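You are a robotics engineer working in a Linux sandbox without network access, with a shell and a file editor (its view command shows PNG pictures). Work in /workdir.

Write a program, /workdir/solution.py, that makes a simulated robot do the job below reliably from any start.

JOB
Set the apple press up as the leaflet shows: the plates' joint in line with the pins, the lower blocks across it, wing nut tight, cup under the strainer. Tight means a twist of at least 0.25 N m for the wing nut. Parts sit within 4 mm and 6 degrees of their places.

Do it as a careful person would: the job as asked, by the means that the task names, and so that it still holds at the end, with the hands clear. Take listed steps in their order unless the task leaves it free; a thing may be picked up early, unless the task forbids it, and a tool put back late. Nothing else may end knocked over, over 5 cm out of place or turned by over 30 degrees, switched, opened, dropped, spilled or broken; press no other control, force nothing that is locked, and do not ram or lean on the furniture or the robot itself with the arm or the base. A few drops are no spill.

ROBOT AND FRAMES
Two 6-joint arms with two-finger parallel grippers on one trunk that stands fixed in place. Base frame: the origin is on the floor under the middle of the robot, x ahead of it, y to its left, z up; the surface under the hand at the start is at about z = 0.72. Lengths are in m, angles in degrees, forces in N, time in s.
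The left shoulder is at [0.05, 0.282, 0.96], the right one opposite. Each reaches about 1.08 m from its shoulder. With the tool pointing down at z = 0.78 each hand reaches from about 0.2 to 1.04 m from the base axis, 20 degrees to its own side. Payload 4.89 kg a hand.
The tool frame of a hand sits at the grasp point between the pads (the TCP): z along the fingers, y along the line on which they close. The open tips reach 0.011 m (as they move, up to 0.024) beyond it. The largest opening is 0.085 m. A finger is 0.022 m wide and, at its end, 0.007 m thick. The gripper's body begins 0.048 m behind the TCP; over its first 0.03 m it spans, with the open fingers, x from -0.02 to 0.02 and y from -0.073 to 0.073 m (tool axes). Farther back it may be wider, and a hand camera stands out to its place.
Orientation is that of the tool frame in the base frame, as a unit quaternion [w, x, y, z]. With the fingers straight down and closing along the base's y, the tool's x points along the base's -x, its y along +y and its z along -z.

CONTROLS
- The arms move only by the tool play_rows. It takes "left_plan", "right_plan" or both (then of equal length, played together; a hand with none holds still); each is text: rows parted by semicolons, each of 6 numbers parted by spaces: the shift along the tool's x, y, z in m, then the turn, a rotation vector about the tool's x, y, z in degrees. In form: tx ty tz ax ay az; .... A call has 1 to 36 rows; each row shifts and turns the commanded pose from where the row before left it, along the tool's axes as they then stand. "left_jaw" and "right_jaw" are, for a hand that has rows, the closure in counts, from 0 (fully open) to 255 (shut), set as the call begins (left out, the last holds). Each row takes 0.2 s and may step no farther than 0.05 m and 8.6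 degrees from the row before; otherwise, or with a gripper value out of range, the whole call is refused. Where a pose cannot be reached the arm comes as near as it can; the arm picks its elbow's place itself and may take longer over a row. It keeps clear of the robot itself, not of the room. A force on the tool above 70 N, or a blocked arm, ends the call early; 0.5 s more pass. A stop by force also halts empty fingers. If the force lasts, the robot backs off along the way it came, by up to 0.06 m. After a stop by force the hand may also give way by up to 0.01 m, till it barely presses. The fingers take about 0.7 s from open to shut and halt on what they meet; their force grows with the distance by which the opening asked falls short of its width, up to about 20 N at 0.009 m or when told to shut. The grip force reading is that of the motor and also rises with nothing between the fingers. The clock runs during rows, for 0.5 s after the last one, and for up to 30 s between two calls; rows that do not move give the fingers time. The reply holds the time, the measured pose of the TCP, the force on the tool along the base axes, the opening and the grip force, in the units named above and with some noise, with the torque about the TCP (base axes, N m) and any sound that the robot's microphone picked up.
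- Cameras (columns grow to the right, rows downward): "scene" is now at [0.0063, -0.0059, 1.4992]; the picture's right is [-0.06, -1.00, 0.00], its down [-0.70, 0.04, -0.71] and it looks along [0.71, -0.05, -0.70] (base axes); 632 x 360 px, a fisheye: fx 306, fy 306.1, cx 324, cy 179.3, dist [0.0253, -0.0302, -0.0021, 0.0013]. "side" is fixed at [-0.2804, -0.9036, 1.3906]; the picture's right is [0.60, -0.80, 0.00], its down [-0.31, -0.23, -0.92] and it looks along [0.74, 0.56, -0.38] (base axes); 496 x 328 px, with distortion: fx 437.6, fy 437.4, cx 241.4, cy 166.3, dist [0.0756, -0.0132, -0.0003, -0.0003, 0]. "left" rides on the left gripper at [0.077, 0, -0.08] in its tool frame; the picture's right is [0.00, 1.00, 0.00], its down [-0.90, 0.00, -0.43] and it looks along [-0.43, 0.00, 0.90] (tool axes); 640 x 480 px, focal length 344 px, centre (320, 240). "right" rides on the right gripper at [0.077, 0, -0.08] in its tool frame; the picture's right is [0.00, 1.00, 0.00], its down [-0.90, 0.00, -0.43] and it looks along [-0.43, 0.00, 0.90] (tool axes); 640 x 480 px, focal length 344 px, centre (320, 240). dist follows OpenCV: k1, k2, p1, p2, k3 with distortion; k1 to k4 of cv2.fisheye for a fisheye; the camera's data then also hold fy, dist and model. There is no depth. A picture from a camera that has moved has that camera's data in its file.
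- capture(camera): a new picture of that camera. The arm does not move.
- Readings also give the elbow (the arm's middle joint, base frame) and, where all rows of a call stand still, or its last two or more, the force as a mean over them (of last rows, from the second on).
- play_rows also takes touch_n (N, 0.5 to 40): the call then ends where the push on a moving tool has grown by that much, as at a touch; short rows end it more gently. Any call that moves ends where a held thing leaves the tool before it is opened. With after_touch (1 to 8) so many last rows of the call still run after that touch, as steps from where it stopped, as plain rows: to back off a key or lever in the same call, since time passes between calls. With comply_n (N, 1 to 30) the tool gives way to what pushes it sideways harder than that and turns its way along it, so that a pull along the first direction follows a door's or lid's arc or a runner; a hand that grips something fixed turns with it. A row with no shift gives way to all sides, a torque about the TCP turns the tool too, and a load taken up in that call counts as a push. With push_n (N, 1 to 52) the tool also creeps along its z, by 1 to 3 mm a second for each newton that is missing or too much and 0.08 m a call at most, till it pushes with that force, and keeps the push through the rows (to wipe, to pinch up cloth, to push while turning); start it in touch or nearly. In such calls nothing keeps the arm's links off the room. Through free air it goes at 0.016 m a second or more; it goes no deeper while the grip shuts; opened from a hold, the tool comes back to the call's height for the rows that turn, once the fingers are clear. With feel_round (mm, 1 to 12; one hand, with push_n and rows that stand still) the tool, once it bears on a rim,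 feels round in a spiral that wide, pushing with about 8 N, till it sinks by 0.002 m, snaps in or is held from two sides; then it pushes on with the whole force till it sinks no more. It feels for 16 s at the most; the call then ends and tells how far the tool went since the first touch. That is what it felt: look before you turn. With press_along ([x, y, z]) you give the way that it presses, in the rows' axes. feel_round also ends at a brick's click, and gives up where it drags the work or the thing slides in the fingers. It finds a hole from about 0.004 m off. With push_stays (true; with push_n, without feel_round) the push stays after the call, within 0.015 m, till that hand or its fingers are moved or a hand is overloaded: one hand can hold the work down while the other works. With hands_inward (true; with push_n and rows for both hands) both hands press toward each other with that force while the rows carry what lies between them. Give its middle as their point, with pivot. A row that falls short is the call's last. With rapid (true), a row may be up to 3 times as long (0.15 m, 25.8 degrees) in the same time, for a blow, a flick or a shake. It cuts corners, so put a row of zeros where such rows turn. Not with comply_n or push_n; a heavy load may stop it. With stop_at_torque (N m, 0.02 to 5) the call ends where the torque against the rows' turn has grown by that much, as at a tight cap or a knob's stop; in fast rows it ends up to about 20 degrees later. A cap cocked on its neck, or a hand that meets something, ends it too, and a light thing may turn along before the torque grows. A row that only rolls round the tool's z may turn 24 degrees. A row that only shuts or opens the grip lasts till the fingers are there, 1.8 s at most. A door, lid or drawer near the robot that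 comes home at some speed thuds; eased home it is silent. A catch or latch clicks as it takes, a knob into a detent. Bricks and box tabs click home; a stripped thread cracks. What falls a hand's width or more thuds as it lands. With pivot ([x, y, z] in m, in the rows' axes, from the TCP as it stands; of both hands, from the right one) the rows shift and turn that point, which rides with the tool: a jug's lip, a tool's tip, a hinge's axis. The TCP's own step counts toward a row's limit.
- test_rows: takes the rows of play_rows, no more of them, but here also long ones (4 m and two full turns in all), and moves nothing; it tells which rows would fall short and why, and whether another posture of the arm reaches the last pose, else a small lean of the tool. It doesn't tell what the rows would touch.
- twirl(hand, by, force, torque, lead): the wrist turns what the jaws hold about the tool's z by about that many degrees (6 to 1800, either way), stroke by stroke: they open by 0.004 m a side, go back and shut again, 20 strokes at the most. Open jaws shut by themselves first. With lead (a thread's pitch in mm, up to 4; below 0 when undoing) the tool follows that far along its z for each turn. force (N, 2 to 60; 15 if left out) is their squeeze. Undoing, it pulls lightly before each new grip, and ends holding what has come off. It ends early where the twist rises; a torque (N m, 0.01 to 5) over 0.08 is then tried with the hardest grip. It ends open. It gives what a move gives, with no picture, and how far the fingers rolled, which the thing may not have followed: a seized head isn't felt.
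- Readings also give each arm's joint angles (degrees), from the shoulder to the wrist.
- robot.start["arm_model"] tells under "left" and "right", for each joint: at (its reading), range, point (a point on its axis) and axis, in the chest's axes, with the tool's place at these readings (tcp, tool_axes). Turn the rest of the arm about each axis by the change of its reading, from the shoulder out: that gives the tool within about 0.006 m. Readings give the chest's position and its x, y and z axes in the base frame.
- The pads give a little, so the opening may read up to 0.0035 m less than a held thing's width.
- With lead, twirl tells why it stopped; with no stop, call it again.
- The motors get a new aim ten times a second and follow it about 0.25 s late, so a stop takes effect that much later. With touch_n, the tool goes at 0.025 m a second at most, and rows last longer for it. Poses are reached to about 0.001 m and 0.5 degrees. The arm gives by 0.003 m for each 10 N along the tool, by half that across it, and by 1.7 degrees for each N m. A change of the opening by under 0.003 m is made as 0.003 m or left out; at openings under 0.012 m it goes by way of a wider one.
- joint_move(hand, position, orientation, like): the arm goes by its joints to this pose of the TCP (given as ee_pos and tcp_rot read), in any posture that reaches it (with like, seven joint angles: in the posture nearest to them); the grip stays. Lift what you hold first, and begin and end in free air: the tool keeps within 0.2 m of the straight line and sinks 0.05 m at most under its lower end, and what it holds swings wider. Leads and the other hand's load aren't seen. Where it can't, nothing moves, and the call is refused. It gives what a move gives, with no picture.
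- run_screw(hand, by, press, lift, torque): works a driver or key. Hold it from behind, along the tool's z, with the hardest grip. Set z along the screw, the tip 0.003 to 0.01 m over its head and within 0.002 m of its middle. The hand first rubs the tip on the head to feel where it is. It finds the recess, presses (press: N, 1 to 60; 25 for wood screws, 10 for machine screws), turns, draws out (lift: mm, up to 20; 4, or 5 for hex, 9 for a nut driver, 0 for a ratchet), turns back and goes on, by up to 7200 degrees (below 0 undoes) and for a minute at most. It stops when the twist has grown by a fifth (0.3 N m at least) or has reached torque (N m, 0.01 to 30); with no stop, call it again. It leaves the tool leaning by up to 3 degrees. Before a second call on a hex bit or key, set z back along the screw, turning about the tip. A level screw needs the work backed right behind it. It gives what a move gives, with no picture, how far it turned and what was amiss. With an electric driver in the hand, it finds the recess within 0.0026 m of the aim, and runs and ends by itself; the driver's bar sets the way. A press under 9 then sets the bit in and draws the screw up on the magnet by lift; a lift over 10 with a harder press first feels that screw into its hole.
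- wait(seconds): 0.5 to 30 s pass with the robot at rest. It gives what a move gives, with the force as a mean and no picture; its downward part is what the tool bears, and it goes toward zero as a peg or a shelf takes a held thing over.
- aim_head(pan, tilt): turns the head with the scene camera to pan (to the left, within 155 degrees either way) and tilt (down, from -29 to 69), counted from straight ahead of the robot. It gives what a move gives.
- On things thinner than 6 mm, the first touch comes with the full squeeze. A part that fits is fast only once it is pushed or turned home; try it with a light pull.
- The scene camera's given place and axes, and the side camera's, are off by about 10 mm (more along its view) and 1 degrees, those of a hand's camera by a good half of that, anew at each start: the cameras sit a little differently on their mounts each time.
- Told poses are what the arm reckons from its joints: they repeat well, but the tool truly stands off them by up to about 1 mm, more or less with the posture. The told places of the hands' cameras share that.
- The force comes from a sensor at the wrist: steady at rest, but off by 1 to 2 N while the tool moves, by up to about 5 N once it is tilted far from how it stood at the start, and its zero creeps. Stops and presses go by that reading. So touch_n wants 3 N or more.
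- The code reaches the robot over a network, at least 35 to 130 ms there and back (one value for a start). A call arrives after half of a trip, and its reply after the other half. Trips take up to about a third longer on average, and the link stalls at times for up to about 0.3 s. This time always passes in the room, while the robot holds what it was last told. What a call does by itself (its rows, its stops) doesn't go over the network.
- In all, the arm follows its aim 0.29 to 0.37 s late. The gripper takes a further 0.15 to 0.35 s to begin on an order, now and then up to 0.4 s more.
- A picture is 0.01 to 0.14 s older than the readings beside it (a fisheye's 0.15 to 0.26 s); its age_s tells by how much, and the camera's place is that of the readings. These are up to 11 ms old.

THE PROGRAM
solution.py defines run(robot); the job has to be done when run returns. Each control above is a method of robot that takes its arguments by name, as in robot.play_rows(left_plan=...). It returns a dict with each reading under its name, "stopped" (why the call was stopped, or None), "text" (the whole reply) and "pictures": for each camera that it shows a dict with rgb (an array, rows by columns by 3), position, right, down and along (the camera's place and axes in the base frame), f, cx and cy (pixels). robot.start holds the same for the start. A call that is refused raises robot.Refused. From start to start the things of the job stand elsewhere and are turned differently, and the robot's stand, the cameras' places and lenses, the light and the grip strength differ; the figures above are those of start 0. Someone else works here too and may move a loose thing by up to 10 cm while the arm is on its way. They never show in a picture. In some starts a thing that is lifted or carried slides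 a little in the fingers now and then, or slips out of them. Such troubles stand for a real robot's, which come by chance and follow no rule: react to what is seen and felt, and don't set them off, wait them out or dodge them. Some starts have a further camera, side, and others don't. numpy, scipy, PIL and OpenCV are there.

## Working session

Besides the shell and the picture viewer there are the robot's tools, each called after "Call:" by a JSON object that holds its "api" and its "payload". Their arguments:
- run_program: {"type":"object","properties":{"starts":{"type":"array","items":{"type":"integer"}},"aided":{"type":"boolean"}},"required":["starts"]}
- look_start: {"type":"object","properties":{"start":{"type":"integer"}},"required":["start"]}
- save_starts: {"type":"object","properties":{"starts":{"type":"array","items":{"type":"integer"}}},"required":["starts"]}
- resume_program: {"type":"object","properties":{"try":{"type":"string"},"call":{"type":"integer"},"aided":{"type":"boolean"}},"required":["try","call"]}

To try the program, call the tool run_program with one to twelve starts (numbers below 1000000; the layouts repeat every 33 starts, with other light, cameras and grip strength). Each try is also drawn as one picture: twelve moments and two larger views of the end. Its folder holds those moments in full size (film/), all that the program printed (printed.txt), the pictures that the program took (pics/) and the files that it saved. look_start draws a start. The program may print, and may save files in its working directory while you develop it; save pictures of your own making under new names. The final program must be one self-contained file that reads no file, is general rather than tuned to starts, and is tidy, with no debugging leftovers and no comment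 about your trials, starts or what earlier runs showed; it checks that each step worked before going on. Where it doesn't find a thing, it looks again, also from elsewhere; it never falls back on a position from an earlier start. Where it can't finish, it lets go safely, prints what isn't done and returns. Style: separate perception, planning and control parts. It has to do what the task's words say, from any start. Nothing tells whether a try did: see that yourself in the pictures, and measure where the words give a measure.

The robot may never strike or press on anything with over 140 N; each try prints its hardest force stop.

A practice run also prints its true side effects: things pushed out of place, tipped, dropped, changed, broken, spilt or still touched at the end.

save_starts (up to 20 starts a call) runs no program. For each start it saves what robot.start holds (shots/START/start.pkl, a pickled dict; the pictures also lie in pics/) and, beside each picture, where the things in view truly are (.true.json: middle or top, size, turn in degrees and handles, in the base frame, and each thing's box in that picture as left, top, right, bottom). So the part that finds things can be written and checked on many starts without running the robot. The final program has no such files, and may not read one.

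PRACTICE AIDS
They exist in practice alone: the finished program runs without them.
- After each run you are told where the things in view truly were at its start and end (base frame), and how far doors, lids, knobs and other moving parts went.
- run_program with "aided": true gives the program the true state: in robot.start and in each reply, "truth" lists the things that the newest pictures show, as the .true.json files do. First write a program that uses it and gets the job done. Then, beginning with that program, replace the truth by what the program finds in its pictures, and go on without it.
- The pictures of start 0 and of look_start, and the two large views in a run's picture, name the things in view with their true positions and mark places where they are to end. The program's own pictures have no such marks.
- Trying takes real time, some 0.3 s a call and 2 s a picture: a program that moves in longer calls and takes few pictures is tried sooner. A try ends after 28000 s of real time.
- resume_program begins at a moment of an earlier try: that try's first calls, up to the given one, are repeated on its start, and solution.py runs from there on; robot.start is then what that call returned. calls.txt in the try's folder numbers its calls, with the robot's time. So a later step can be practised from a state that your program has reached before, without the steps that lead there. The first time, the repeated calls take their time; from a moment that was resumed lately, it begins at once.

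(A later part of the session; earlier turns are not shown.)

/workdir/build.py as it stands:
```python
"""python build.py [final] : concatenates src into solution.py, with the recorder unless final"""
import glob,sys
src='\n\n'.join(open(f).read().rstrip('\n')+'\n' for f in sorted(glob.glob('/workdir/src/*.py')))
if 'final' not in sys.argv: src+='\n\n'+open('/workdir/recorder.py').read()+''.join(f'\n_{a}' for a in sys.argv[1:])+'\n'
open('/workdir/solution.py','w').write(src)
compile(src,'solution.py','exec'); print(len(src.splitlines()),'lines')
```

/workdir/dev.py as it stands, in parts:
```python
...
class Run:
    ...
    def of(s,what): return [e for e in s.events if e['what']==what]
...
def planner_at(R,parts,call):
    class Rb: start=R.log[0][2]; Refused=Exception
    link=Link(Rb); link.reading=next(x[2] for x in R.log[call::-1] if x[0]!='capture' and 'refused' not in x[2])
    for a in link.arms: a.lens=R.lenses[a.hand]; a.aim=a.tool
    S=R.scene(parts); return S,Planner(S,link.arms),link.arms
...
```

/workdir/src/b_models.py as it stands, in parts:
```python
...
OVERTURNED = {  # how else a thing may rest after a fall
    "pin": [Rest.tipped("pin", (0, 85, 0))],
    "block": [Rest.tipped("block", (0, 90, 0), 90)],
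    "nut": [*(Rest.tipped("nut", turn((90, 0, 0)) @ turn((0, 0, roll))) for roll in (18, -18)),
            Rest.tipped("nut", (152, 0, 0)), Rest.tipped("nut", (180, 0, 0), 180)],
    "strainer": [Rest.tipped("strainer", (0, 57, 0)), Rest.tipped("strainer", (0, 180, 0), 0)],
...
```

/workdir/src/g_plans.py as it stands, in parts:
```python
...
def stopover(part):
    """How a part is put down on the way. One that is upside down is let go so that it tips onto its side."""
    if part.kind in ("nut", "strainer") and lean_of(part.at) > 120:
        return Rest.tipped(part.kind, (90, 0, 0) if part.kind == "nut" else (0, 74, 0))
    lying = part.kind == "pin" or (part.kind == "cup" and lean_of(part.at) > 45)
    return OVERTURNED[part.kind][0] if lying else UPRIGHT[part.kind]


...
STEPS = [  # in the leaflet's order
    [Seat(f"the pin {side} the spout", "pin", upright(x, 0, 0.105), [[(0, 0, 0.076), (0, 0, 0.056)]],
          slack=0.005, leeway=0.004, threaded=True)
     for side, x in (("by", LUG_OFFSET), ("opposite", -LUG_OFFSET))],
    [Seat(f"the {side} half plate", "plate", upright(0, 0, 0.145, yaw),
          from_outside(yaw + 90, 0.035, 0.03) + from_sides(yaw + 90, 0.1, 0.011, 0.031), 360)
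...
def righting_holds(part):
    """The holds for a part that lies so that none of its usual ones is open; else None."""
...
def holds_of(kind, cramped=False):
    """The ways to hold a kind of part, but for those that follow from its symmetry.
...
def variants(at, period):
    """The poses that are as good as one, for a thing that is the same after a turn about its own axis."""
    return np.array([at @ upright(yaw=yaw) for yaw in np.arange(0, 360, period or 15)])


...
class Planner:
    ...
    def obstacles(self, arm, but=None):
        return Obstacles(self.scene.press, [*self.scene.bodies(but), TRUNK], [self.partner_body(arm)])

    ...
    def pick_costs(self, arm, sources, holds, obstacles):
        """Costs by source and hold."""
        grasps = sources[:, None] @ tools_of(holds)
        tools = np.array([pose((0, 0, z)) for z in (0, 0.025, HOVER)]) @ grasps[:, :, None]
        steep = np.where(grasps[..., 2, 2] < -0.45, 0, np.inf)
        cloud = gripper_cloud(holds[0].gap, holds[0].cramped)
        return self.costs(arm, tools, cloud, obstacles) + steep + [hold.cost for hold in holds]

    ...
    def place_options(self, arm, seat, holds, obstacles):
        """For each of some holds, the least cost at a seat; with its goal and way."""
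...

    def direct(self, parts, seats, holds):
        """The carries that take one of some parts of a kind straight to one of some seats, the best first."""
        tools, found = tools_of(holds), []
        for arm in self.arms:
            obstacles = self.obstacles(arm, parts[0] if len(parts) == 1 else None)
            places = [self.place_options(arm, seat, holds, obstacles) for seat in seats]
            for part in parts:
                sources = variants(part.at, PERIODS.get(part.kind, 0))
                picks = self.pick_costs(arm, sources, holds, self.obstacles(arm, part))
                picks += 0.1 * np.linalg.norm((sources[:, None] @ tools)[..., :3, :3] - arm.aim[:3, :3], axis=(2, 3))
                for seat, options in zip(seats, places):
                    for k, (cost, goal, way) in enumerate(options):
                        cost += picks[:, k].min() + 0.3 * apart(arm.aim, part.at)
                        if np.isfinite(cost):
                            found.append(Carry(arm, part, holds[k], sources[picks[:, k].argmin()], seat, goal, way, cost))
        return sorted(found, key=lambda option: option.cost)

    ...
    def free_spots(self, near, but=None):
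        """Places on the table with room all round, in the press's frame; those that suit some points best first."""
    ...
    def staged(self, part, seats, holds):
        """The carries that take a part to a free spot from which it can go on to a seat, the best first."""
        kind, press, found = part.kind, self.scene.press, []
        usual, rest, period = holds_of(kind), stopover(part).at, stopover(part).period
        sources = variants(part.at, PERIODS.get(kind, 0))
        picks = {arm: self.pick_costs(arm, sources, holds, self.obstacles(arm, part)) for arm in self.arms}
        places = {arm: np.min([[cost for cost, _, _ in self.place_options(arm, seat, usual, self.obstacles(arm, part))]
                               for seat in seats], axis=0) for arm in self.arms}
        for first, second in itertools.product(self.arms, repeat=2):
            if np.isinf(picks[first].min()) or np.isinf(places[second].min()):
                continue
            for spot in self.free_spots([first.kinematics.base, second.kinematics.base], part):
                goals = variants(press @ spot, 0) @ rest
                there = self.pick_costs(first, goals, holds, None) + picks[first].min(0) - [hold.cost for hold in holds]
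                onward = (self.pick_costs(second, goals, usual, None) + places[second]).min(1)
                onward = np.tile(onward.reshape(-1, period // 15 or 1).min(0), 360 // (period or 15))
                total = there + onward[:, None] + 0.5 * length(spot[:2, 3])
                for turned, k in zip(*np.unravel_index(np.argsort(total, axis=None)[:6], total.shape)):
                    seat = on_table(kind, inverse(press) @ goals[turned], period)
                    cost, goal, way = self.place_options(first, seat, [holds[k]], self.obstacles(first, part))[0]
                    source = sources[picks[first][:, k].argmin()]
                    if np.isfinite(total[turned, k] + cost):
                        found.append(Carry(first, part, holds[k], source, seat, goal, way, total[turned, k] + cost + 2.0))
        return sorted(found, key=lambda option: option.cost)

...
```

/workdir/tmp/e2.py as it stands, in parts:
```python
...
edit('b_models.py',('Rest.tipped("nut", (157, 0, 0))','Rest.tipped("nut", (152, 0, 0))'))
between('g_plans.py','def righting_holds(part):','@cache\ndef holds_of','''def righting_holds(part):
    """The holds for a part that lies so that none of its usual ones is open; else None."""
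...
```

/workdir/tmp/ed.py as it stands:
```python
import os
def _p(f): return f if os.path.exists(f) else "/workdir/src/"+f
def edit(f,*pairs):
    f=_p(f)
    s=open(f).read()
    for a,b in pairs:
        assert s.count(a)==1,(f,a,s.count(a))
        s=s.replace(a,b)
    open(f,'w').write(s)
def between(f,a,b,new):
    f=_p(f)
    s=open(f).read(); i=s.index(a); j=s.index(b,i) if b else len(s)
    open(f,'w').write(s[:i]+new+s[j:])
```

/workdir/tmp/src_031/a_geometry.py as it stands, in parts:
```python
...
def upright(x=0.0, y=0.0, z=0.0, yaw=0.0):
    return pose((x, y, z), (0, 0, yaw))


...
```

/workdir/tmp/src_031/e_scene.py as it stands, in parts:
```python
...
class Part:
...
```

```bash
cd /workdir; cat src/f_reach.py
```

```text
# =============================================================================
# Planning: reach and clearance
# =============================================================================

POINTING_DOWN = np.diag([-1.0, 1.0, -1.0])
ROOM_LOW, ROOM_HIGH = np.array([-0.76, -2.0]), np.array([2.0, 0.53])  # where the arms may be, in the press's frame
TRUNK = [box("unknown", (-0.15, 0.17), (-0.52, 0.52), (0, 0.99), 0)], np.eye(4)


def tool_pose(place, yaw=0.0, pitch=0.0):
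    """A tool pointing down with its camera behind it as seen along yaw, tipped forward by pitch."""
    return pose(place, turn((0, 0, yaw)) @ turn((0, -pitch, 0)) @ POINTING_DOWN)


def tip_pose(tip, yaw, pitch, gap):
    """The tool pose that brings the middle between the finger tips to a point."""
    return tool_pose(tip, yaw, pitch) @ pose((0, 0, -tip_reach(gap)))


def yaw_and_tilt(tool):
    """A tool's turn about the vertical, and the rotation vector of what remains."""
    rotation = tool[:3, :3] @ POINTING_DOWN
    _, _, z, w = Rotation.from_matrix(rotation).as_quat()
    yaw = wrapped(2 * np.degrees(np.arctan2(z, w)))
    return yaw, turn_of(turn((0, 0, -yaw)) @ rotation)


def gripper_cloud(gap, cramped=False):
    """Points on the gripper in the tool's frame; the fourth column is the room that each needs, less if cramped."""
    side, tip, knuckle = gap / 2, tip_reach(gap), 0.0634 + gap / 8

    def bar(half_width, a, b, count, room):
        stations = np.linspace(a, b, count)
        return [(x, s * y, z, room) for x in np.linspace(-half_width, half_width, 3) for y, z in stations for s in (1, -1)]

    pads = lattice(np.linspace(-0.011, 0.011, 5), (side, side + 0.007, -side, -side - 0.007),
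                   tip - np.array([0, 0.008, 0.02, 0.0375]), [0.001])
    cloud = np.vstack([
        pads,
        bar(0.009, (side + 0.0135, tip - 0.0065), (side + 0.0135, tip - 0.042), 4, 0.0015),
        bar(0.0135, (side + 0.02, tip - 0.042), (side + 0.032, tip - 0.048), 2, 0.003),
        bar(0.017, (side + 0.036, tip - 0.056), (knuckle, -0.075), 4, 0.005),
        bar(0.017, (knuckle - 0.002, -0.09), (0.045, -0.1), 3, 0.005),
        bar(0.0195, (side + 0.002, tip - 0.046), (0.004, -0.05), 4, 0.003),
        [(*(r * heading(a)), z, 0.008) for r, z in ((0.0375, -0.095), (0.0375, -0.12), (0.04, -0.15), (0.042, -0.18))
         for a in range(0, 360, 30)],
        lattice((-0.057, -0.04), (-0.017, 0, 0.017), (-0.125, -0.105, -0.085), [0.006]),
        lattice((0.05, 0.066, 0.082, 0.099), (-0.02, 0, 0.02), (-0.119, -0.1, -0.08), [0.006])])
    if cramped:
        cloud[:, 3] = np.minimum(cloud[:, 3], 0.002)
    return cloud


def load_cloud(shape, held):
    """Points on a held thing, in the tool's frame."""
    points = carry(held, outline_of(shape))
    return np.c_[points, np.full(len(points), 0.001)]


def spread_out(tools, cloud):
    """A cloud at each of several tool poses."""
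    points = np.einsum("nij,mj->nmi", tools[:, :3, :3], cloud[:, :3]) + tools[:, None, :3, 3]
    return np.concatenate([points, np.broadcast_to(cloud[:, 3:], (len(tools), len(cloud), 1))], axis=2)


class Kinematics:
    """One arm in its elbow-up posture."""

    UPPER, FORE = 0.425, 0.392

    def __init__(self, model, chest):
        points, axes, tcp = np.array(model["point"]), np.array(model["axis"]), np.array(model["tcp"])
        self.base = np.array(chest) + points[0]
        self.sense = float(np.sign(axes[0, 2]))
        self.offset = float((points[5] - points[0]) @ axes[1])
        self.wrist = float((points[5] - tcp) @ axes[5]) * self.sense
        self.hand = float((tcp - points[5]) @ np.array(model["tool_axes"])[:, 2])

    def swing(self, tools):
        wrist = tools[:, :2, 3] - self.hand * tools[:, :2, 2] - self.base[:2]
        return bearing(wrist) - np.degrees(np.arcsin(np.clip(self.offset / np.linalg.norm(wrist, axis=1), -1, 1)))

    def solve(self, tools):
        """For tool poses: the strain of each (infinite if out of reach), the wrist's roll, and balls along the arm."""
        wrist = tools[:, :3, 3] - self.hand * tools[:, :3, 2] - self.base
        swing, flat = self.swing(tools), np.zeros(len(tools))
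        ahead, left = np.c_[heading(swing), flat], np.c_[heading(swing + 90), flat]
        link = unit(np.cross(tools[:, :3, 2], left))
        knuckle = wrist - self.wrist * link
        out, rise = (knuckle * ahead).sum(1), knuckle[:, 2]
        cosine = np.clip((out ** 2 + rise ** 2 - self.UPPER ** 2 - self.FORE ** 2) / (2 * self.UPPER * self.FORE), -1, 1)
        bend = np.degrees(np.arccos(cosine))
        lift = np.arctan2(out, rise) - np.arctan2(self.FORE * np.sqrt(1 - cosine ** 2), self.UPPER + self.FORE * cosine)
        roll = np.degrees(np.arctan2((tools[:, :3, 1] * link).sum(1), -(tools[:, :3, 0] * link).sum(1)))
        sideways = np.abs((tools[:, :3, 2] * left).sum(1))
        reached = (bend > 14) & (bend < 146) & (np.abs(roll) < 168) & (sideways < 0.85) & (out > 0.08) & (lift > -1.0)
        strain = (np.maximum(36 - bend, 0) / 14) ** 2 + (np.maximum(bend - 130, 0) / 12) ** 2 + 0.6 * (roll / 130) ** 2
        elbow = self.UPPER * (np.sin(lift)[:, None] * ahead + np.outer(np.cos(lift), (0, 0, 1)))
        forearm_end = knuckle - 0.95 * self.offset * left
        chain = [elbow + share * (forearm_end - elbow) for share in np.linspace(0, 1, 10)]
        chain += [(forearm_end + knuckle) / 2, knuckle, (knuckle + wrist) / 2, wrist, wrist + 0.04 * tools[:, :3, 2]]
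        chain += [share * elbow + self.offset * left for share in (0.6, 0.8, 1.0)]
        balls = np.stack(chain, 1) + self.base
        return np.where(reached, strain, np.inf), roll, np.concatenate([balls, np.full((*balls.shape[:2], 1), 0.066)], 2)


def home_pose(kinematics, press):
    """Where an arm waits: drawn in, high, and turned aside from the press as far as the walls allow."""
    angles = bearing(press[:2, 3]) - kinematics.sense * np.array([40, 30, 20, 10, 0])
    homes = np.array([tool_pose((*(kinematics.base[:2] + 0.35 * heading(angle)), TABLE_HEIGHT + 0.39),
                                angle - 22 * kinematics.sense) for angle in angles])
    clear = Obstacles(press, []).clearance(kinematics.solve(homes)[2] + (0, 0, 0, 0.04)) > 0
    return homes[clear.argmax() if clear.any() else -1]


def resting_body(kinematics, tool):
    """The room that a waiting arm takes up."""
    balls = kinematics.solve(tool[None])[2][0, :, :3]
    return [Round("unknown", 0.11, z - 0.11, z + 0.11, at=(x, y), spacing=0)
            for x, y, z in [*balls[:-3:3], *balls[-3:], carry(tool, (0, 0, -0.08))]], np.eye(4)


class Obstacles:
    """The table, the walls and some bodies. A hand may pass under the hanging ones."""

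    FAR = 0.012

    def __init__(self, press, standing, hanging=()):
        self.press, self.floor, self.standing, self.bodies = press, press[2, 3], standing, [*standing, *hanging]
        self.boxes = [carry(at, corners_of(shape)) for shape, at in self.bodies]
        self.boxes = [(corners.min(0), corners.max(0)) for corners in self.boxes]

    def clearance(self, clouds):
        """The least room left around each of several clouds, up to FAR."""
        points, room = clouds[..., :3].reshape(-1, 3), clouds[..., 3].ravel()
        level = carry(inverse(self.press), points)
        walls = np.minimum(level[:, :2] - ROOM_LOW, ROOM_HIGH - level[:, :2]).min(1)
        gaps = np.minimum(walls, level[:, 2] + np.where(room <= 0.001, 0.0002, 0)) - room
        gaps[(room <= 0.0015) & (gaps > 0)] = self.FAR
        for body, (low, high) in zip(self.bodies, self.boxes):
            near = np.flatnonzero(np.maximum(low - points, points - high).max(1) < room + self.FAR)
            if len(near):
                gaps[near] = np.minimum(gaps[near], distance_to(body, points[near]) - room[near])
        return np.minimum(gaps.reshape(len(clouds), -1).min(1), self.FAR)

    @cached_property
    def relief(self):
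        """A map of the heights that a travelling hand has to stay over."""
        area = Area(self.press, (-0.9, -0.6), (0.9, 0.7), 0.005)
        points = area.points()
        heights = np.full(len(points), self.floor)
        for body, (low, high) in zip(self.standing, self.boxes):
            near = np.flatnonzero(np.maximum(low - points, points - high)[:, :2].max(1) < 0.005)
            if len(near):
                heights[near] = np.fmax(heights[near], top_of([body], points[near])[0])
        heights = heights.reshape(area.size[::-1]).astype(np.float32)
        return area, [cv2.dilate(heights, cv2.getStructuringElement(cv2.MORPH_ELLIPSE, (n, n))) for n in (9, 27)]

    def shortfall(self, clouds, least):
        """How far each cloud has to rise to pass over everything, and over the least height."""
        area, (fine, coarse) = self.relief
        cells = np.round(carry(inverse(area.frame), clouds[..., :3])[..., :2] / area.cell).astype(int)
        columns, rows = np.clip(cells, 0, np.array(area.size) - 1).transpose(2, 0, 1)
        room = clouds[..., 3]
        ground = np.where(room > 0.03, coarse[rows, columns], fine[rows, columns])
        return (np.maximum(ground + 0.012, self.floor + least) + room - clouds[..., 2]).max(1)


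def sweep_between(kinematics, start, end, bow):
    """Poses from start to end on an arc round the shoulder, bowed inward, with the wrist within its range."""
    ends = np.array([start, end])
    offsets = ends[:, :2, 3] - kinematics.base[:2]
    swings, (yaws, tilts) = kinematics.swing(ends), zip(*map(yaw_and_tilt, ends))
    values = np.c_[np.linalg.norm(offsets, axis=1), bearing(offsets), ends[:, 2, 3],
                   swings + wrapped(np.array(yaws) - swings), np.array(tilts)]
    change = np.abs(values[1] - values[0])
    count = int(max((length(end[:3, 3] - start[:3, 3]) + 2 * bow) / 0.02, length(change[3:]) / 6)) + 2
    poses = []
    for share in np.linspace(0, 1, count):
        out, angle, z, yaw, *tilt = values[0] + share * (values[1] - values[0])
        place = kinematics.base[:2] + (out - bow * np.sin(np.pi * share) ** 0.7) * heading(angle)
        poses.append(pose((*place, z), turn((0, 0, yaw)) @ turn(tilt) @ POINTING_DOWN))
    return np.array(poses)


def plan_travel(kinematics, obstacles, start, end, cloud, least, stay_low=False):
    """Poses from start to end over the obstacles and at least so high over the table, or None."""
    best, least_cost = None, np.inf
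    overstretched = np.isinf(kinematics.solve(start[None])[0][0])
    for bow in (0, 0.06, 0.14, 0.24):
        tools = sweep_between(kinematics, start, end, bow)
        steps = np.linalg.norm(np.diff(tools[:, :2, 3], axis=0), axis=1)
        run = np.r_[0, np.cumsum(steps)]
        if stay_low:
            tools[1:-1, 2, 3] = min(start[2, 3], end[2, 3])
        for _ in range(3):
            clouds = np.concatenate([spread_out(tools, cloud), kinematics.solve(tools)[2]], axis=1)
            needed = tools[:, 2, 3] + np.maximum(obstacles.shortfall(clouds, least), 0)
            needed = (needed - 2.0 * np.abs(run[:, None] - run)).max(1)
            tools[:, 2, 3] = np.minimum(np.maximum.accumulate(needed), np.maximum.accumulate(needed[::-1])[::-1])
        strain, roll, balls = kinematics.solve(tools)
        cost = run[-1] + 2 * tools[:, 2, 3].max() + 0.02 * strain[min(3 * overstretched, len(run) - 1):].max()
        if cost < least_cost and np.abs(np.diff(roll)).max() < 40:
            if obstacles.clearance(np.concatenate([spread_out(tools, cloud), balls], axis=1)).min() > 0:
                best, least_cost = tools, cost
                if tools[:, 2, 3].max() <= max(tools[0, 2, 3], tools[-1, 2, 3]):
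                    break
    return None if best is None else [best[0], best[0], *best[1:-1:1 if stay_low else 2], best[-1], best[-1], end]
```

```bash
cd /workdir; cat > tmp/nutq.py <<'EOF'
import sys; sys.path.insert(0,'/workdir')
from dev import *
R=Run('031_start53'); e=R.of('examine')[0]
S,P,arms=planner_at(R,e['parts'],e['end']); part=next(p for p in S.parts if p.kind=='nut'); part.fell_from=S.press[:3,3]
part.at=upright(.705,-.057,S.floor,128)@OVERTURNED['nut'][2].at
H=righting_holds(part); src=variants(part.at,180)
for a in arms:
    print(P.pick_costs(a,src,H,P.obstacles(a,part)).round(1))
print(len(P.staged(part,STEPS[6],H)))
spot=P.free_spots([arms[1].kinematics.base],part)[0]; goals=variants(S.press@spot,0)@stopover(part).at
print(P.pick_costs(arms[1],goals,H,None).min(0).round(1))
print(P.pick_costs(arms[1],goals,holds_of('nut'),None).min(0).round(1))
EOF
python tmp/nutq.py
```

```text
[[inf inf inf inf 1.6 1.  0.8 0.7 0.6 0.5 0.4 0.4 0.4 0.5 0.6 0.7 0.8 1.  1.2 1.5 1.8 2.1 2.4 2.8 3.4 4.9 inf inf 2.  1.7 1.4 1.1 0.9 0.7 0.5 0.4 0.3 0.2 0.2 0.2 0.2 0.2 0.3 0.7 inf inf inf inf inf
  inf inf inf inf inf inf inf]
 [2.  1.7 1.4 1.1 0.9 0.7 0.5 0.4 0.3 0.2 0.2 0.2 0.2 0.2 0.3 0.7 inf inf inf inf inf inf inf inf inf inf inf inf inf inf inf inf 1.6 1.  0.8 0.7 0.6 0.5 0.4 0.4 0.4 0.5 0.6 0.7 0.8 1.  1.2 1.5 1.8
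  2.1 2.4 2.8 3.4 4.9 inf inf]]
[[inf inf inf inf 1.8 1.5 1.3 1.2 1.1 1.  0.9 0.9 0.9 1.  1.  1.2 1.3 1.5 1.7 1.9 2.2 2.5 2.8 3.2 3.6 4.  4.6 6.1 1.9 1.6 1.3 1.  0.8 0.6 0.4 0.3 0.2 0.1 0.  0.  0.  0.1 0.2 0.6 inf inf inf inf inf
  inf inf inf inf inf inf inf]
 [1.9 1.6 1.3 1.  0.8 0.6 0.4 0.3 0.2 0.1 0.  0.  0.  0.1 0.2 0.6 inf inf inf inf inf inf inf inf inf inf inf inf inf inf inf inf 1.8 1.5 1.3 1.2 1.1 1.  0.9 0.9 0.9 1.  1.  1.2 1.3 1.5 1.7 1.9 2.2
  2.5 2.8 3.2 3.6 4.  4.6 6.1]]
0
[inf inf inf inf inf inf inf inf inf inf inf inf inf inf inf inf inf inf 0.8 1.  1.3 1.6 1.9 2.3 2.6 3.1 3.5 4.  1.9 1.6 1.3 1.  0.8 inf inf inf inf inf inf inf inf inf inf inf inf inf inf inf inf
 inf inf inf inf inf inf inf]
[inf inf inf inf inf inf inf inf]
```

```bash
cd /workdir/tmp; cat > e3.py <<'EOF'
from ed import *
edit('g_plans.py',
('''        usual, rest, period = holds_of(kind), stopover(part).at, stopover(part).period
''','''        rest, period = stopover(part).at, stopover(part).period
        righting = righting_holds(Part(kind, rest))
        usual = righting or holds_of(kind)
'''),
('''        places = {arm: np.min([[cost for cost, _, _ in self.place_options(arm, seat, usual, self.obstacles(arm, part))]
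                               for seat in seats], axis=0) for arm in self.arms}
''','''        places = {arm: np.zeros(1) if righting else self.place_costs(arm, part, seats, usual) for arm in self.arms}
'''),
('''    def direct(self, parts, seats, holds):
''','''    def place_costs(self, arm, part, seats, holds):
        """For each of some holds on a part, the least cost at any of some seats."""
        obstacles = self.obstacles(arm, part)
        return np.min([[cost for cost, _, _ in self.place_options(arm, seat, holds, obstacles)] for seat in seats], 0)

    def direct(self, parts, seats, holds):
'''))
EOF
python e3.py; cd ..; python tmp/nutp.py
```

```text
0.705 -0.057 128 152 left 4.56 pick lean 4 place lean 58 [-0.   5.3  7.5] 1.4
0.705 -0.057 128 180 right 4.08 pick lean 32 place lean 58 [-0.   5.3  7.5] 1.2
0.705 -0.057 38 152 right 4.5 pick lean 4 place lean 58 [-0.   5.3  7.5] 1.3
0.705 -0.057 38 180 left 4.1 pick lean 32 place lean 58 [-0.   5.3  7.5] 1.5
0.705 -0.057 -52 152 right 4.08 pick lean 4 place lean 58 [-0.   5.3  7.5] 1.3
0.705 -0.057 -52 180 right 4.08 pick lean 32 place lean 58 [-0.   5.3  7.5] 1.4
0.705 -0.057 -142 152 left 4.1 pick lean 4 place lean 58 [-0.   5.3  7.5] 1.5
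0.705 -0.057 -142 180 left 4.1 pick lean 32 place lean 58 [-0.   5.3  7.5] 1.5
0.6 0.0 128 152 left 4.56 pick lean 4 place lean 58 [-0.   5.3  7.5] 1.4
0.6 0.0 128 180 right 4.07 pick lean 32 place lean 58 [-0.   5.3  7.5] 1.3
0.6 0.0 38 152 right 4.7 pick lean 4 place lean 58 [-0.   5.3  7.5] 1.4
0.6 0.0 38 180 right 4.59 pick lean 32 place lean 58 [-0.   5.3  7.5] 1.4
0.6 0.0 -52 152 right 4.07 pick lean 4 place lean 58 [-0.   5.3  7.5] 1.3
0.6 0.0 -52 180 right 4.07 pick lean 32 place lean 58 [-0.   5.3  7.5] 1.3
0.6 0.0 -142 152 left 4.56 pick lean 4 place lean 58 [-0.   5.3  7.5] 1.4
0.6 0.0 -142 180 right 4.59 pick lean 32 place lean 58 [-0.   5.3  7.5] 1.4
0.95 0.4 128 152 left 5.4 pick lean 0 place lean 62 [-0.   4.5  7.6] 0.8
0.95 0.4 128 None
0.95 0.4 38 152 left 5.12 pick lean 0 place lean 62 [-0.   4.5  7.6] 0.8
0.95 0.4 38 180 left 4.22 pick lean 32 place lean 58 [-0.   5.3  7.5] 0.8
0.95 0.4 -52 152 left 4.11 pick lean 4 place lean 58 [-0.   5.3  7.5] 0.8
0.95 0.4 -52 None
0.95 0.4 -142 152 left 4.21 pick lean 4 place lean 58 [-0.   5.3  7.5] 0.7
0.95 0.4 -142 180 left 4.22 pick lean 32 place lean 58 [-0.   5.3  7.5] 0.8
```

```bash
cd /workdir; python build.py
```

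```text
2676 lines
```

Call:
{"api": "run_program", "payload": {"starts": [53,57,58,59,60,61,62,63,64,65,66,67], "aided": true}}

```text
start 53: the program ran to its end; ended at 1035 s after 457 calls; force stops 0; side effects: none; picture: runs/032_start53/film.png
truly, at the start (base frame, m): basket pin middle [0.544, 0.547, 0.757], turned -114.0 degrees; basket pin middle [0.588, 0.527, 0.757], turned -114.0 degrees; half plate middle [0.94, 0.393, 0.736], turned 40.0 degrees; half plate middle [0.779, 0.483, 0.736], turned 115.0 degrees; oak block middle [0.526, -0.01, 0.731], turned 25.0 degrees; oak block middle [0.698, -0.204, 0.731], turned -124.0 degrees; oak block middle [0.555, 0.099, 0.731], turned -94.0 degrees; oak block middle [0.782, -0.007, 0.731], turned -108.0 degrees; iron pressure disc middle [0.92, 0.537, 0.729], turned -15.0 degrees; brass washer middle [0.898, 0.238, 0.724], turned -118.0 degrees; little strainer middle [0.92, -0.021, 0.73], turned 76.0 degrees; green enamel cup middle [0.82, -0.165, 0.744], turned 73.0 degrees; wing nut middle [0.643, -0.024, 0.735], turned -95.0 degrees; pin holder middle [0.566, 0.537, 0.737], turned -24.0 degrees
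truly, at the end (base frame, m): basket pin middle [0.737, 0.159, 0.858], turned 156.0 degrees; basket pin middle [0.737, 0.331, 0.858], turned 112.0 degrees; half plate middle [0.706, 0.245, 0.881], turned 90.0 degrees; half plate middle [0.769, 0.245, 0.881], turned -90.0 degrees; oak block middle [0.739, 0.278, 0.89], turned 0.0 degrees; oak block middle [0.739, 0.213, 0.89], turned -180.0 degrees; oak block middle [0.771, 0.244, 0.912], turned 90.0 degrees; oak block middle [0.705, 0.244, 0.912], turned -90.0 degrees; iron pressure disc middle [0.738, 0.245, 0.932], turned -68.0 degrees; brass washer middle [0.738, 0.245, 0.945], turned 173.0 degrees; little strainer middle [0.738, 0.103, 0.799], turned 150.0 degrees; green enamel cup middle [0.739, 0.102, 0.756], turned 103.0 degrees; wing nut middle [0.737, 0.245, 0.965], turned 0.0 degrees
[144] Trying again: the part has slipped out of the fingers.
[302] Trying again: the part has slipped out of the fingers.
[457] The press is set up.

start 57: the program ran to its end; ended at 976 s after 451 calls; force stops 0; side effects: none; picture: runs/032_start57/film.png
truly, at the start (base frame, m): basket pin middle [0.83, 0.383, 0.757], turned -82.0 degrees; basket pin middle [0.878, 0.39, 0.757], turned -82.0 degrees; half plate middle [1.039, 0.166, 0.736], turned 140.0 degrees; half plate middle [0.619, 0.27, 0.736], turned -106.0 degrees; oak block middle [0.884, -0.34, 0.731], turned -120.0 degrees; oak block middle [0.631, -0.202, 0.731], turned -120.0 degrees; oak block middle [0.817, -0.475, 0.731], turned 83.0 degrees; oak block middle [0.671, -0.387, 0.731], turned 124.0 degrees; iron pressure disc middle [0.922, 0.482, 0.729], turned 8.0 degrees; brass washer middle [0.652, -0.073, 0.724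], turned 33.0 degrees; little strainer middle [0.747, -0.324, 0.73], turned 85.0 degrees; green enamel cup middle [0.649, 0.046, 0.744], turned 82.0 degrees; wing nut middle [0.764, -0.186, 0.735], turned 33.0 degrees
truly, at the end (base frame, m): basket pin middle [0.837, 0.18, 0.858], turned -155.0 degrees; basket pin middle [0.837, 0.009, 0.858], turned -163.0 degrees; half plate middle [0.87, 0.094, 0.881], turned -90.0 degrees; half plate middle [0.805, 0.094, 0.881], turned 90.0 degrees; oak block middle [0.803, 0.095, 0.912], turned -90.0 degrees; oak block middle [0.837, 0.129, 0.89], turned 180.0 degrees; oak block middle [0.869, 0.094, 0.912], turned 90.0 degrees; oak block middle [0.838, 0.062, 0.89], turned 180.0 degrees; iron pressure disc middle [0.838, 0.094, 0.932], turned -38.0 degrees; brass washer middle [0.837, 0.095, 0.945], turned 33.0 degrees; little strainer middle [0.837, -0.048, 0.799], turned 131.0 degrees; green enamel cup middle [0.838, -0.048, 0.756], turned 97.0 degrees; wing nut middle [0.837, 0.095, 0.965], turned 37.0 degrees
[451] The press is set up.

start 58: the program ran to its end; ended at 994 s after 448 calls; force stops 0; side effects: none; picture: runs/032_start58/film.png
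truly, at the start (base frame, m): basket pin middle [0.523, 0.327, 0.757], turned -54.0 degrees; basket pin middle [0.562, 0.356, 0.757], turned -54.0 degrees; half plate middle [0.567, 0.176, 0.736], turned 90.0 degrees; half plate middle [0.717, 0.261, 0.736], turned 68.0 degrees; oak block middle [0.681, -0.465, 0.731], turned -19.0 degrees; oak block middle [0.819, -0.584, 0.731], turned 44.0 degrees; oak block middle [0.506, -0.359, 0.731], turned -11.0 degrees; oak block middle [0.785, -0.35, 0.731], turned 105.0 degrees; iron pressure disc middle [0.853, 0.375, 0.729], turned 118.0 degrees; brass washer middle [0.87, -0.322, 0.724], turned -64.0 degrees; little strainer middle [0.653, -0.581, 0.73], turned 72.0 degrees; green enamel cup middle [0.912, -0.093, 0.744], turned -77.0 degrees; wing nut middle [0.891, -0.212, 0.735], turned -139.0 degrees; pin holder middle [0.543, 0.341, 0.737], turned 36.0 degrees
truly, at the end (base frame, m): basket pin middle [0.737, -0.091, 0.858], turned -86.0 degrees; basket pin middle [0.737, 0.08, 0.858], turned -172.0 degrees; half plate middle [0.769, -0.006, 0.881], turned -90.0 degrees; half plate middle [0.705, -0.005, 0.881], turned 89.0 degrees; oak block middle [0.736, -0.038, 0.89], turned 0.0 degrees; oak block middle [0.737, 0.029, 0.89], turned 0.0 degrees; oak block middle [0.703, -0.004, 0.912], turned 90.0 degrees; oak block middle [0.769, -0.004, 0.912], turned -90.0 degrees; iron pressure disc middle [0.737, -0.005, 0.932], turned 67.0 degrees; brass washer middle [0.737, -0.005, 0.945], turned -19.0 degrees; little strainer middle [0.736, -0.147, 0.799], turned 132.0 degrees; green enamel cup middle [0.736, -0.149, 0.756], turned -76.0 degrees; wing nut middle [0.737, -0.005, 0.965], turned -154.0 degrees
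[448] The press is set up.

start 59: the program ran to its end; ended at 1224 s after 539 calls; force stops 0; side effects: none; picture: runs/032_start59/film.png
truly, at the start (base frame, m): basket pin middle [0.703, 0.372, 0.757], turned -82.0 degrees; basket pin middle [0.75, 0.379, 0.757], turned -82.0 degrees; half plate middle [0.916, 0.353, 0.736], turned 35.0 degrees; half plate middle [1.008, 0.148, 0.736], turned -95.0 degrees; oak block middle [0.551, -0.448, 0.731], turned -45.0 degrees; oak block middle [0.932, -0.474, 0.731], turned 82.0 degrees; oak block middle [0.646, -0.232, 0.731], turned 28.0 degrees; oak block middle [0.725, -0.439, 0.731], turned -70.0 degrees; iron pressure disc middle [0.715, 0.245, 0.729], turned -175.0 degrees; brass washer middle [0.672, -0.097, 0.724], turned 127.0 degrees; little strainer middle [0.83, -0.465, 0.73], turned -17.0 degrees; green enamel cup middle [0.926, -0.28, 0.744], turned -148.0 degrees; wing nut middle [0.652, 0.032, 0.735], turned -132.0 degrees
truly, at the end (base frame, m): basket pin middle [0.837, 0.081, 0.858], turned 173.0 degrees; basket pin middle [0.837, -0.09, 0.858], turned -95.0 degrees; half plate middle [0.805, -0.005, 0.881], turned 90.0 degrees; half plate middle [0.87, -0.005, 0.881], turned -90.0 degrees; oak block middle [0.805, -0.004, 0.912], turned 90.0 degrees; oak block middle [0.87, -0.004, 0.912], turned 90.0 degrees; oak block middle [0.837, -0.038, 0.89], turned 0.0 degrees; oak block middle [0.837, 0.029, 0.89], turned 0.0 degrees; iron pressure disc middle [0.838, -0.005, 0.932], turned 143.0 degrees; brass washer middle [0.837, -0.004, 0.945], turned 113.0 degrees; little strainer middle [0.837, -0.147, 0.799], turned 82.0 degrees; green enamel cup middle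 [0.838, -0.148, 0.756], turned -118.0 degrees; wing nut middle [0.837, -0.005, 0.965], turned 170.0 degrees
[367] Trying again: the part has slipped out of the fingers.
[539] The press is set up.

start 60: the program ran to its end; ended at 1016 s after 467 calls; force stops 0; side effects: none; picture: runs/032_start60/film.png
truly, at the start (base frame, m): basket pin middle [0.729, 0.32, 0.757], turned -71.0 degrees; basket pin middle [0.774, 0.336, 0.757], turned -71.0 degrees; half plate middle [0.622, 0.07, 0.736], turned -70.0 degrees; half plate middle [0.963, 0.182, 0.736], turned -107.0 degrees; oak block middle [0.8, -0.297, 0.731], turned -12.0 degrees; oak block middle [0.584, -0.259, 0.731], turned 97.0 degrees; oak block middle [0.873, -0.633, 0.731], turned 5.0 degrees; oak block middle [0.857, -0.386, 0.731], turned 14.0 degrees; iron pressure disc middle [1.023, -0.018, 0.729], turned -77.0 degrees; brass washer middle [0.68, -0.047, 0.724], turned 41.0 degrees; little strainer middle [0.653, -0.255, 0.73], turned 112.0 degrees; green enamel cup middle [0.676, -0.506, 0.744], turned 70.0 degrees; wing nut middle [0.771, -0.476, 0.735], turned -44.0 degrees
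truly, at the end (base frame, m): basket pin middle [0.837, 0.031, 0.858], turned 169.0 degrees; basket pin middle [0.836, -0.141, 0.858], turned -94.0 degrees; half plate middle [0.806, -0.055, 0.881], turned 90.0 degrees; half plate middle [0.87, -0.056, 0.881], turned -90.0 degrees; oak block middle [0.804, -0.054, 0.912], turned 90.0 degrees; oak block middle [0.87, -0.054, 0.912], turned 90.0 degrees; oak block middle [0.838, -0.022, 0.89], turned 0.0 degrees; oak block middle [0.838, -0.087, 0.89], turned 0.0 degrees; iron pressure disc middle [0.837, -0.054, 0.932], turned -37.0 degrees; brass washer middle [0.838, -0.054, 0.945], turned 69.0 degrees; little strainer middle [0.837, -0.198, 0.799], turned 157.0 degrees; green enamel cup middle [0.837, -0.197, 0.756], turned 132.0 degrees; wing nut middle [0.837, -0.055, 0.965], turned 28.0 degrees
[299] Dragging disc [-37. 186.  -1.] [-0. -0.  1.]
[467] The press is set up.

start 61: the program ran to its end; ended at 1055 s after 492 calls; force stops 0; side effects: none; picture: runs/032_start61/film.png
truly, at the start (base frame, m): basket pin middle [0.589, 0.192, 0.757], turned -106.0 degrees; basket pin middle [0.635, 0.179, 0.757], turned -106.0 degrees; half plate middle [0.955, 0.136, 0.736], turned 72.0 degrees; half plate middle [0.787, 0.121, 0.736], turned 8.0 degrees; oak block middle [0.579, -0.231, 0.731], turned 39.0 degrees; oak block middle [0.687, -0.632, 0.731], turned 144.0 degrees; oak block middle [0.801, -0.366, 0.731], turned 159.0 degrees; oak block middle [0.694, -0.324, 0.731], turned -128.0 degrees; iron pressure disc middle [0.965, 0.312, 0.729], turned 160.0 degrees; brass washer middle [0.903, -0.414, 0.724], turned 82.0 degrees; little strainer middle [0.646, -0.478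, 0.73], turned 173.0 degrees; green enamel cup middle [0.791, -0.478, 0.744], turned 127.0 degrees; wing nut middle [0.91, -0.21, 0.735], turned 80.0 degrees
truly, at the end (base frame, m): basket pin middle [0.787, -0.141, 0.858], turned -32.0 degrees; basket pin middle [0.787, 0.031, 0.858], turned 153.0 degrees; half plate middle [0.756, -0.055, 0.881], turned 90.0 degrees; half plate middle [0.82, -0.055, 0.881], turned -90.0 degrees; oak block middle [0.754, -0.054, 0.912], turned 91.0 degrees; oak block middle [0.789, -0.087, 0.89], turned 180.0 degrees; oak block middle [0.787, -0.022, 0.89], turned 180.0 degrees; oak block middle [0.821, -0.054, 0.912], turned -90.0 degrees; iron pressure disc middle [0.788, -0.055, 0.932], turned 129.0 degrees; brass washer middle [0.788, -0.054, 0.945], turned 141.0 degrees; little strainer middle [0.788, -0.198, 0.799], turned -141.0 degrees; green enamel cup middle [0.788, -0.197, 0.756], turned 173.0 degrees; wing nut middle [0.787, -0.055, 0.965], turned 56.0 degrees
[492] The press is set up.

start 62: the program ran to its end; ended at 1028 s after 492 calls; force stops 0; side effects: none; picture: runs/032_start62/film.png
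truly, at the start (base frame, m): basket pin middle [0.695, 0.336, 0.757], turned -111.0 degrees; basket pin middle [0.739, 0.318, 0.757], turned -111.0 degrees; half plate middle [0.82, 0.112, 0.736], turned -7.0 degrees; half plate middle [0.714, 0.219, 0.736], turned 21.0 degrees; oak block middle [0.789, -0.347, 0.731], turned 76.0 degrees; oak block middle [1.019, -0.578, 0.731], turned -180.0 degrees; oak block middle [0.881, -0.356, 0.731], turned -144.0 degrees; oak block middle [0.796, -0.612, 0.731], turned 159.0 degrees; iron pressure disc middle [0.969, 0.207, 0.729], turned 156.0 degrees; brass washer middle [0.678, -0.559, 0.724], turned -82.0 degrees; little strainer middle [0.816, -0.453, 0.73], turned 171.0 degrees; green enamel cup middle [0.635, -0.227, 0.744], turned -12.0 degrees; wing nut middle [0.913, -0.481, 0.735], turned -133.0 degrees
truly, at the end (base frame, m): basket pin middle [0.837, -0.141, 0.858], turned -126.0 degrees; basket pin middle [0.837, 0.031, 0.858], turned 171.0 degrees; half plate middle [0.869, -0.056, 0.881], turned -90.0 degrees; half plate middle [0.805, -0.055, 0.881], turned 90.0 degrees; oak block middle [0.87, -0.056, 0.912], turned 90.0 degrees; oak block middle [0.837, -0.023, 0.89], turned 180.0 degrees; oak block middle [0.805, -0.054, 0.912], turned -90.0 degrees; oak block middle [0.838, -0.088, 0.89], turned 180.0 degrees; iron pressure disc middle [0.837, -0.056, 0.932], turned 126.0 degrees; brass washer middle [0.838, -0.055, 0.945], turned -7.0 degrees; little strainer middle [0.838, -0.198, 0.799], turned -145.0 degrees; green enamel cup middle [0.839, -0.199, 0.756], turned 18.0 degrees; wing nut middle [0.837, -0.055, 0.965], turned -149.0 degrees
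[157] Trying again: the plate was not in the fingers.
[492] The press is set up.

start 63: the program ran to its end; ended at 963 s after 462 calls; force stops 0; side effects: none; picture: runs/032_start63/film.png
truly, at the start (base frame, m): basket pin middle [0.661, 0.392, 0.757], turned -99.0 degrees; basket pin middle [0.708, 0.385, 0.757], turned -99.0 degrees; half plate middle [0.784, 0.261, 0.736], turned 15.0 degrees; half plate middle [0.922, 0.372, 0.736], turned 168.0 degrees; oak block middle [0.862, -0.544, 0.731], turned 164.0 degrees; oak block middle [0.608, -0.452, 0.731], turned 178.0 degrees; oak block middle [0.945, -0.395, 0.731], turned 148.0 degrees; oak block middle [0.663, -0.236, 0.731], turned 98.0 degrees; iron pressure disc middle [1.012, 0.159, 0.729], turned -18.0 degrees; brass washer middle [0.592, -0.29, 0.724], turned -19.0 degrees; little strainer middle [0.573, -0.133, 0.73], turned 4.0 degrees; green enamel cup middle [0.808, -0.283, 0.744], turned 115.0 degrees; wing nut middle [0.595, -0.029, 0.735], turned 34.0 degrees; pin holder middle [0.684, 0.388, 0.737], turned -9.0 degrees
truly, at the end (base frame, m): basket pin middle [0.787, 0.131, 0.858], turned 149.0 degrees; basket pin middle [0.787, -0.041, 0.858], turned -170.0 degrees; half plate middle [0.755, 0.045, 0.881], turned 90.0 degrees; half plate middle [0.819, 0.045, 0.881], turned -90.0 degrees; oak block middle [0.788, 0.011, 0.89], turned 180.0 degrees; oak block middle [0.787, 0.077, 0.89], turned 180.0 degrees; oak block middle [0.753, 0.037, 0.912], turned -78.0 degrees; oak block middle [0.819, 0.051, 0.912], turned -80.0 degrees; iron pressure disc middle [0.787, 0.045, 0.932], turned 8.0 degrees; brass washer middle [0.787, 0.045, 0.945],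 turned -30.0 degrees; little strainer middle [0.787, -0.098, 0.799], turned 35.0 degrees; green enamel cup middle [0.788, -0.098, 0.756], turned 160.0 degrees; wing nut middle [0.787, 0.045, 0.965], turned 27.0 degrees
[254] Trying again: the block was not in the fingers.
[326] Trying again: the part has slipped out of the fingers.
[462] The press is set up.

start 64: the program ran to its end; ended at 966 s after 438 calls; force stops 0; side effects: none; picture: runs/032_start64/film.png
truly, at the start (base frame, m): basket pin middle [0.833, 0.31, 0.757], turned -84.0 degrees; basket pin middle [0.881, 0.314, 0.757], turned -84.0 degrees; half plate middle [0.657, 0.266, 0.736], turned -107.0 degrees; half plate middle [0.997, 0.208, 0.736], turned 174.0 degrees; oak block middle [0.865, -0.507, 0.731], turned 103.0 degrees; oak block middle [0.764, -0.28, 0.731], turned 166.0 degrees; oak block middle [0.746, -0.577, 0.731], turned -13.0 degrees; oak block middle [0.717, -0.405, 0.731], turned -133.0 degrees; iron pressure disc middle [1.042, 0.334, 0.729], turned -142.0 degrees; brass washer middle [0.62, -0.181, 0.724], turned 17.0 degrees; little strainer middle [0.859, -0.4, 0.73], turned 41.0 degrees; green enamel cup middle [0.588, -0.252, 0.744], turned 179.0 degrees; wing nut middle [0.6, 0.008, 0.735], turned -104.0 degrees
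truly, at the end (base frame, m): basket pin middle [0.787, 0.081, 0.858], turned -171.0 degrees; basket pin middle [0.787, -0.091, 0.858], turned -86.0 degrees; half plate middle [0.755, -0.005, 0.881], turned 90.0 degrees; half plate middle [0.82, -0.005, 0.881], turned -90.0 degrees; oak block middle [0.82, -0.005, 0.912], turned -90.0 degrees; oak block middle [0.788, -0.038, 0.89], turned 180.0 degrees; oak block middle [0.787, 0.028, 0.89], turned 0.0 degrees; oak block middle [0.753, -0.004, 0.912], turned -90.0 degrees; iron pressure disc middle [0.786, -0.004, 0.932], turned -172.0 degrees; brass washer middle [0.787, -0.005, 0.945], turned 47.0 degrees; little strainer middle [0.787, -0.148, 0.799], turned 85.0 degrees; green enamel cup middle [0.786, -0.148, 0.756], turned -166.0 degrees; wing nut middle [0.787, -0.005, 0.965], turned -148.0 degrees
[438] The press is set up.

start 65: the program ran to its end; ended at 926 s after 437 calls; force stops 0; side effects: none; picture: runs/032_start65/film.png
truly, at the start (base frame, m): basket pin middle [0.715, 0.311, 0.757], turned -58.0 degrees; basket pin middle [0.756, 0.337, 0.757], turned -58.0 degrees; half plate middle [0.708, 0.19, 0.736], turned 79.0 degrees; half plate middle [0.909, 0.216, 0.736], turned 42.0 degrees; oak block middle [0.971, -0.408, 0.731], turned -129.0 degrees; oak block middle [0.706, -0.494, 0.731], turned -166.0 degrees; oak block middle [0.67, -0.399, 0.731], turned 74.0 degrees; oak block middle [0.923, -0.641, 0.731], turned 169.0 degrees; iron pressure disc middle [0.92, 0.427, 0.729], turned -9.0 degrees; brass washer middle [0.729, -0.261, 0.724], turned -25.0 degrees; little strainer middle [0.921, -0.327, 0.73], turned -95.0 degrees; green enamel cup middle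 [0.886, -0.242, 0.744], turned 56.0 degrees; wing nut middle [0.799, -0.309, 0.735], turned -69.0 degrees; pin holder middle [0.736, 0.324, 0.737], turned 32.0 degrees
truly, at the end (base frame, m): basket pin middle [0.837, 0.081, 0.858], turned -172.0 degrees; basket pin middle [0.837, -0.091, 0.858], turned -71.0 degrees; half plate middle [0.805, -0.004, 0.881], turned 90.0 degrees; half plate middle [0.871, -0.005, 0.881], turned -90.0 degrees; oak block middle [0.805, -0.004, 0.912], turned -90.0 degrees; oak block middle [0.838, 0.029, 0.89], turned 180.0 degrees; oak block middle [0.87, -0.005, 0.912], turned 89.0 degrees; oak block middle [0.839, -0.037, 0.89], turned 180.0 degrees; iron pressure disc middle [0.838, -0.006, 0.932], turned -70.0 degrees; brass washer middle [0.838, -0.005, 0.945], turned 19.0 degrees; little strainer middle [0.838, -0.148, 0.799], turned -49.0 degrees; green enamel cup middle [0.838, -0.147, 0.756], turned 71.0 degrees; wing nut middle [0.837, -0.005, 0.965], turned 27.0 degrees
[437] The press is set up.

start 66: the program ran to its end; ended at 1515 s after 622 calls; force stops 0; side effects: none; picture: runs/032_start66/film.png
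truly, at the start (base frame, m): basket pin middle [0.783, 0.406, 0.757], turned -104.0 degrees; basket pin middle [0.83, 0.394, 0.757], turned -104.0 degrees; half plate middle [0.766, 0.18, 0.736], turned 20.0 degrees; half plate middle [0.613, 0.311, 0.736], turned 61.0 degrees; oak block middle [0.844, -0.537, 0.731], turned -167.0 degrees; oak block middle [0.555, -0.504, 0.731], turned 47.0 degrees; oak block middle [0.694, -0.405, 0.731], turned -3.0 degrees; oak block middle [0.579, -0.232, 0.731], turned 24.0 degrees; iron pressure disc middle [0.9, 0.2, 0.729], turned 95.0 degrees; brass washer middle [0.834, -0.405, 0.724], turned 68.0 degrees; little strainer middle [0.912, -0.131, 0.73], turned 156.0 degrees; green enamel cup middle [0.612, -0.146, 0.744], turned -67.0 degrees; wing nut middle [0.61, -0.061, 0.735], turned 19.0 degrees
truly, at the end (base frame, m): basket pin middle [0.787, -0.091, 0.858], turned -118.0 degrees; basket pin middle [0.787, 0.081, 0.858], turned 29.0 degrees; half plate middle [0.82, -0.004, 0.881], turned -90.0 degrees; half plate middle [0.755, -0.005, 0.881], turned 90.0 degrees; oak block middle [0.754, -0.004, 0.912], turned -90.0 degrees; oak block middle [0.82, -0.005, 0.912], turned 90.0 degrees; oak block middle [0.788, -0.038, 0.89], turned -1.0 degrees; oak block middle [0.788, 0.028, 0.89], turned 0.0 degrees; iron pressure disc middle [0.788, -0.005, 0.932], turned 75.0 degrees; brass washer middle [0.787, -0.005, 0.945], turned 38.0 degrees; little strainer middle [0.788, -0.147, 0.799], turned -143.0 degrees; green enamel cup middle [0.789, -0.147, 0.756], turned -63.0 degrees; wing nut middle [0.787, -0.005, 0.965], turned 24.0 degrees
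[69] Trying again: the part has slipped out of the fingers.
[383] Trying again: the part has slipped out of the fingers.
[503] Trying again: the part has slipped out of the fingers.
[622] The press is set up.

start 67: the program ran to its end; ended at 1008 s after 447 calls; force stops 0; side effects: none; picture: runs/032_start67/film.png
truly, at the start (base frame, m): basket pin middle [0.546, 0.425, 0.757], turned -111.0 degrees; basket pin middle [0.59, 0.408, 0.757], turned -111.0 degrees; half plate middle [0.655, 0.228, 0.736], turned 6.0 degrees; half plate middle [0.733, 0.363, 0.736], turned 4.0 degrees; oak block middle [0.676, -0.429, 0.731], turned -12.0 degrees; oak block middle [0.452, -0.094, 0.731], turned 102.0 degrees; oak block middle [0.661, -0.521, 0.731], turned 64.0 degrees; oak block middle [0.733, -0.314, 0.731], turned 118.0 degrees; iron pressure disc middle [0.484, 0.302, 0.729], turned -109.0 degrees; brass washer middle [0.686, -0.189, 0.724], turned 84.0 degrees; little strainer middle [0.64, -0.297, 0.73], turned 166.0 degrees; green enamel cup middle [0.52, -0.344, 0.744], turned -136.0 degrees; wing nut middle [0.486, 0.013, 0.735], turned -32.0 degrees; pin holder middle [0.568, 0.416, 0.737], turned -21.0 degrees
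truly, at the end (base frame, m): basket pin middle [0.687, -0.041, 0.858], turned 172.0 degrees; basket pin middle [0.687, 0.13, 0.858], turned 143.0 degrees; half plate middle [0.655, 0.044, 0.881], turned 89.0 degrees; half plate middle [0.72, 0.044, 0.881], turned -90.0 degrees; oak block middle [0.688, 0.012, 0.89], turned 0.0 degrees; oak block middle [0.654, 0.045, 0.912], turned 90.0 degrees; oak block middle [0.72, 0.046, 0.912], turned 90.0 degrees; oak block middle [0.687, 0.078, 0.89], turned 0.0 degrees; iron pressure disc middle [0.687, 0.045, 0.932], turned 175.0 degrees; brass washer middle [0.687, 0.046, 0.945], turned 39.0 degrees; little strainer middle [0.687, -0.097, 0.799], turned -164.0 degrees; green enamel cup middle [0.687, -0.096, 0.756], turned 0.0 degrees; wing nut middle [0.687, 0.045, 0.965], turned 35.0 degrees
[152] Trying again: the plate was not in the fingers.
[225] Trying again: the part has slipped out of the fingers.
[447] The press is set up.
```

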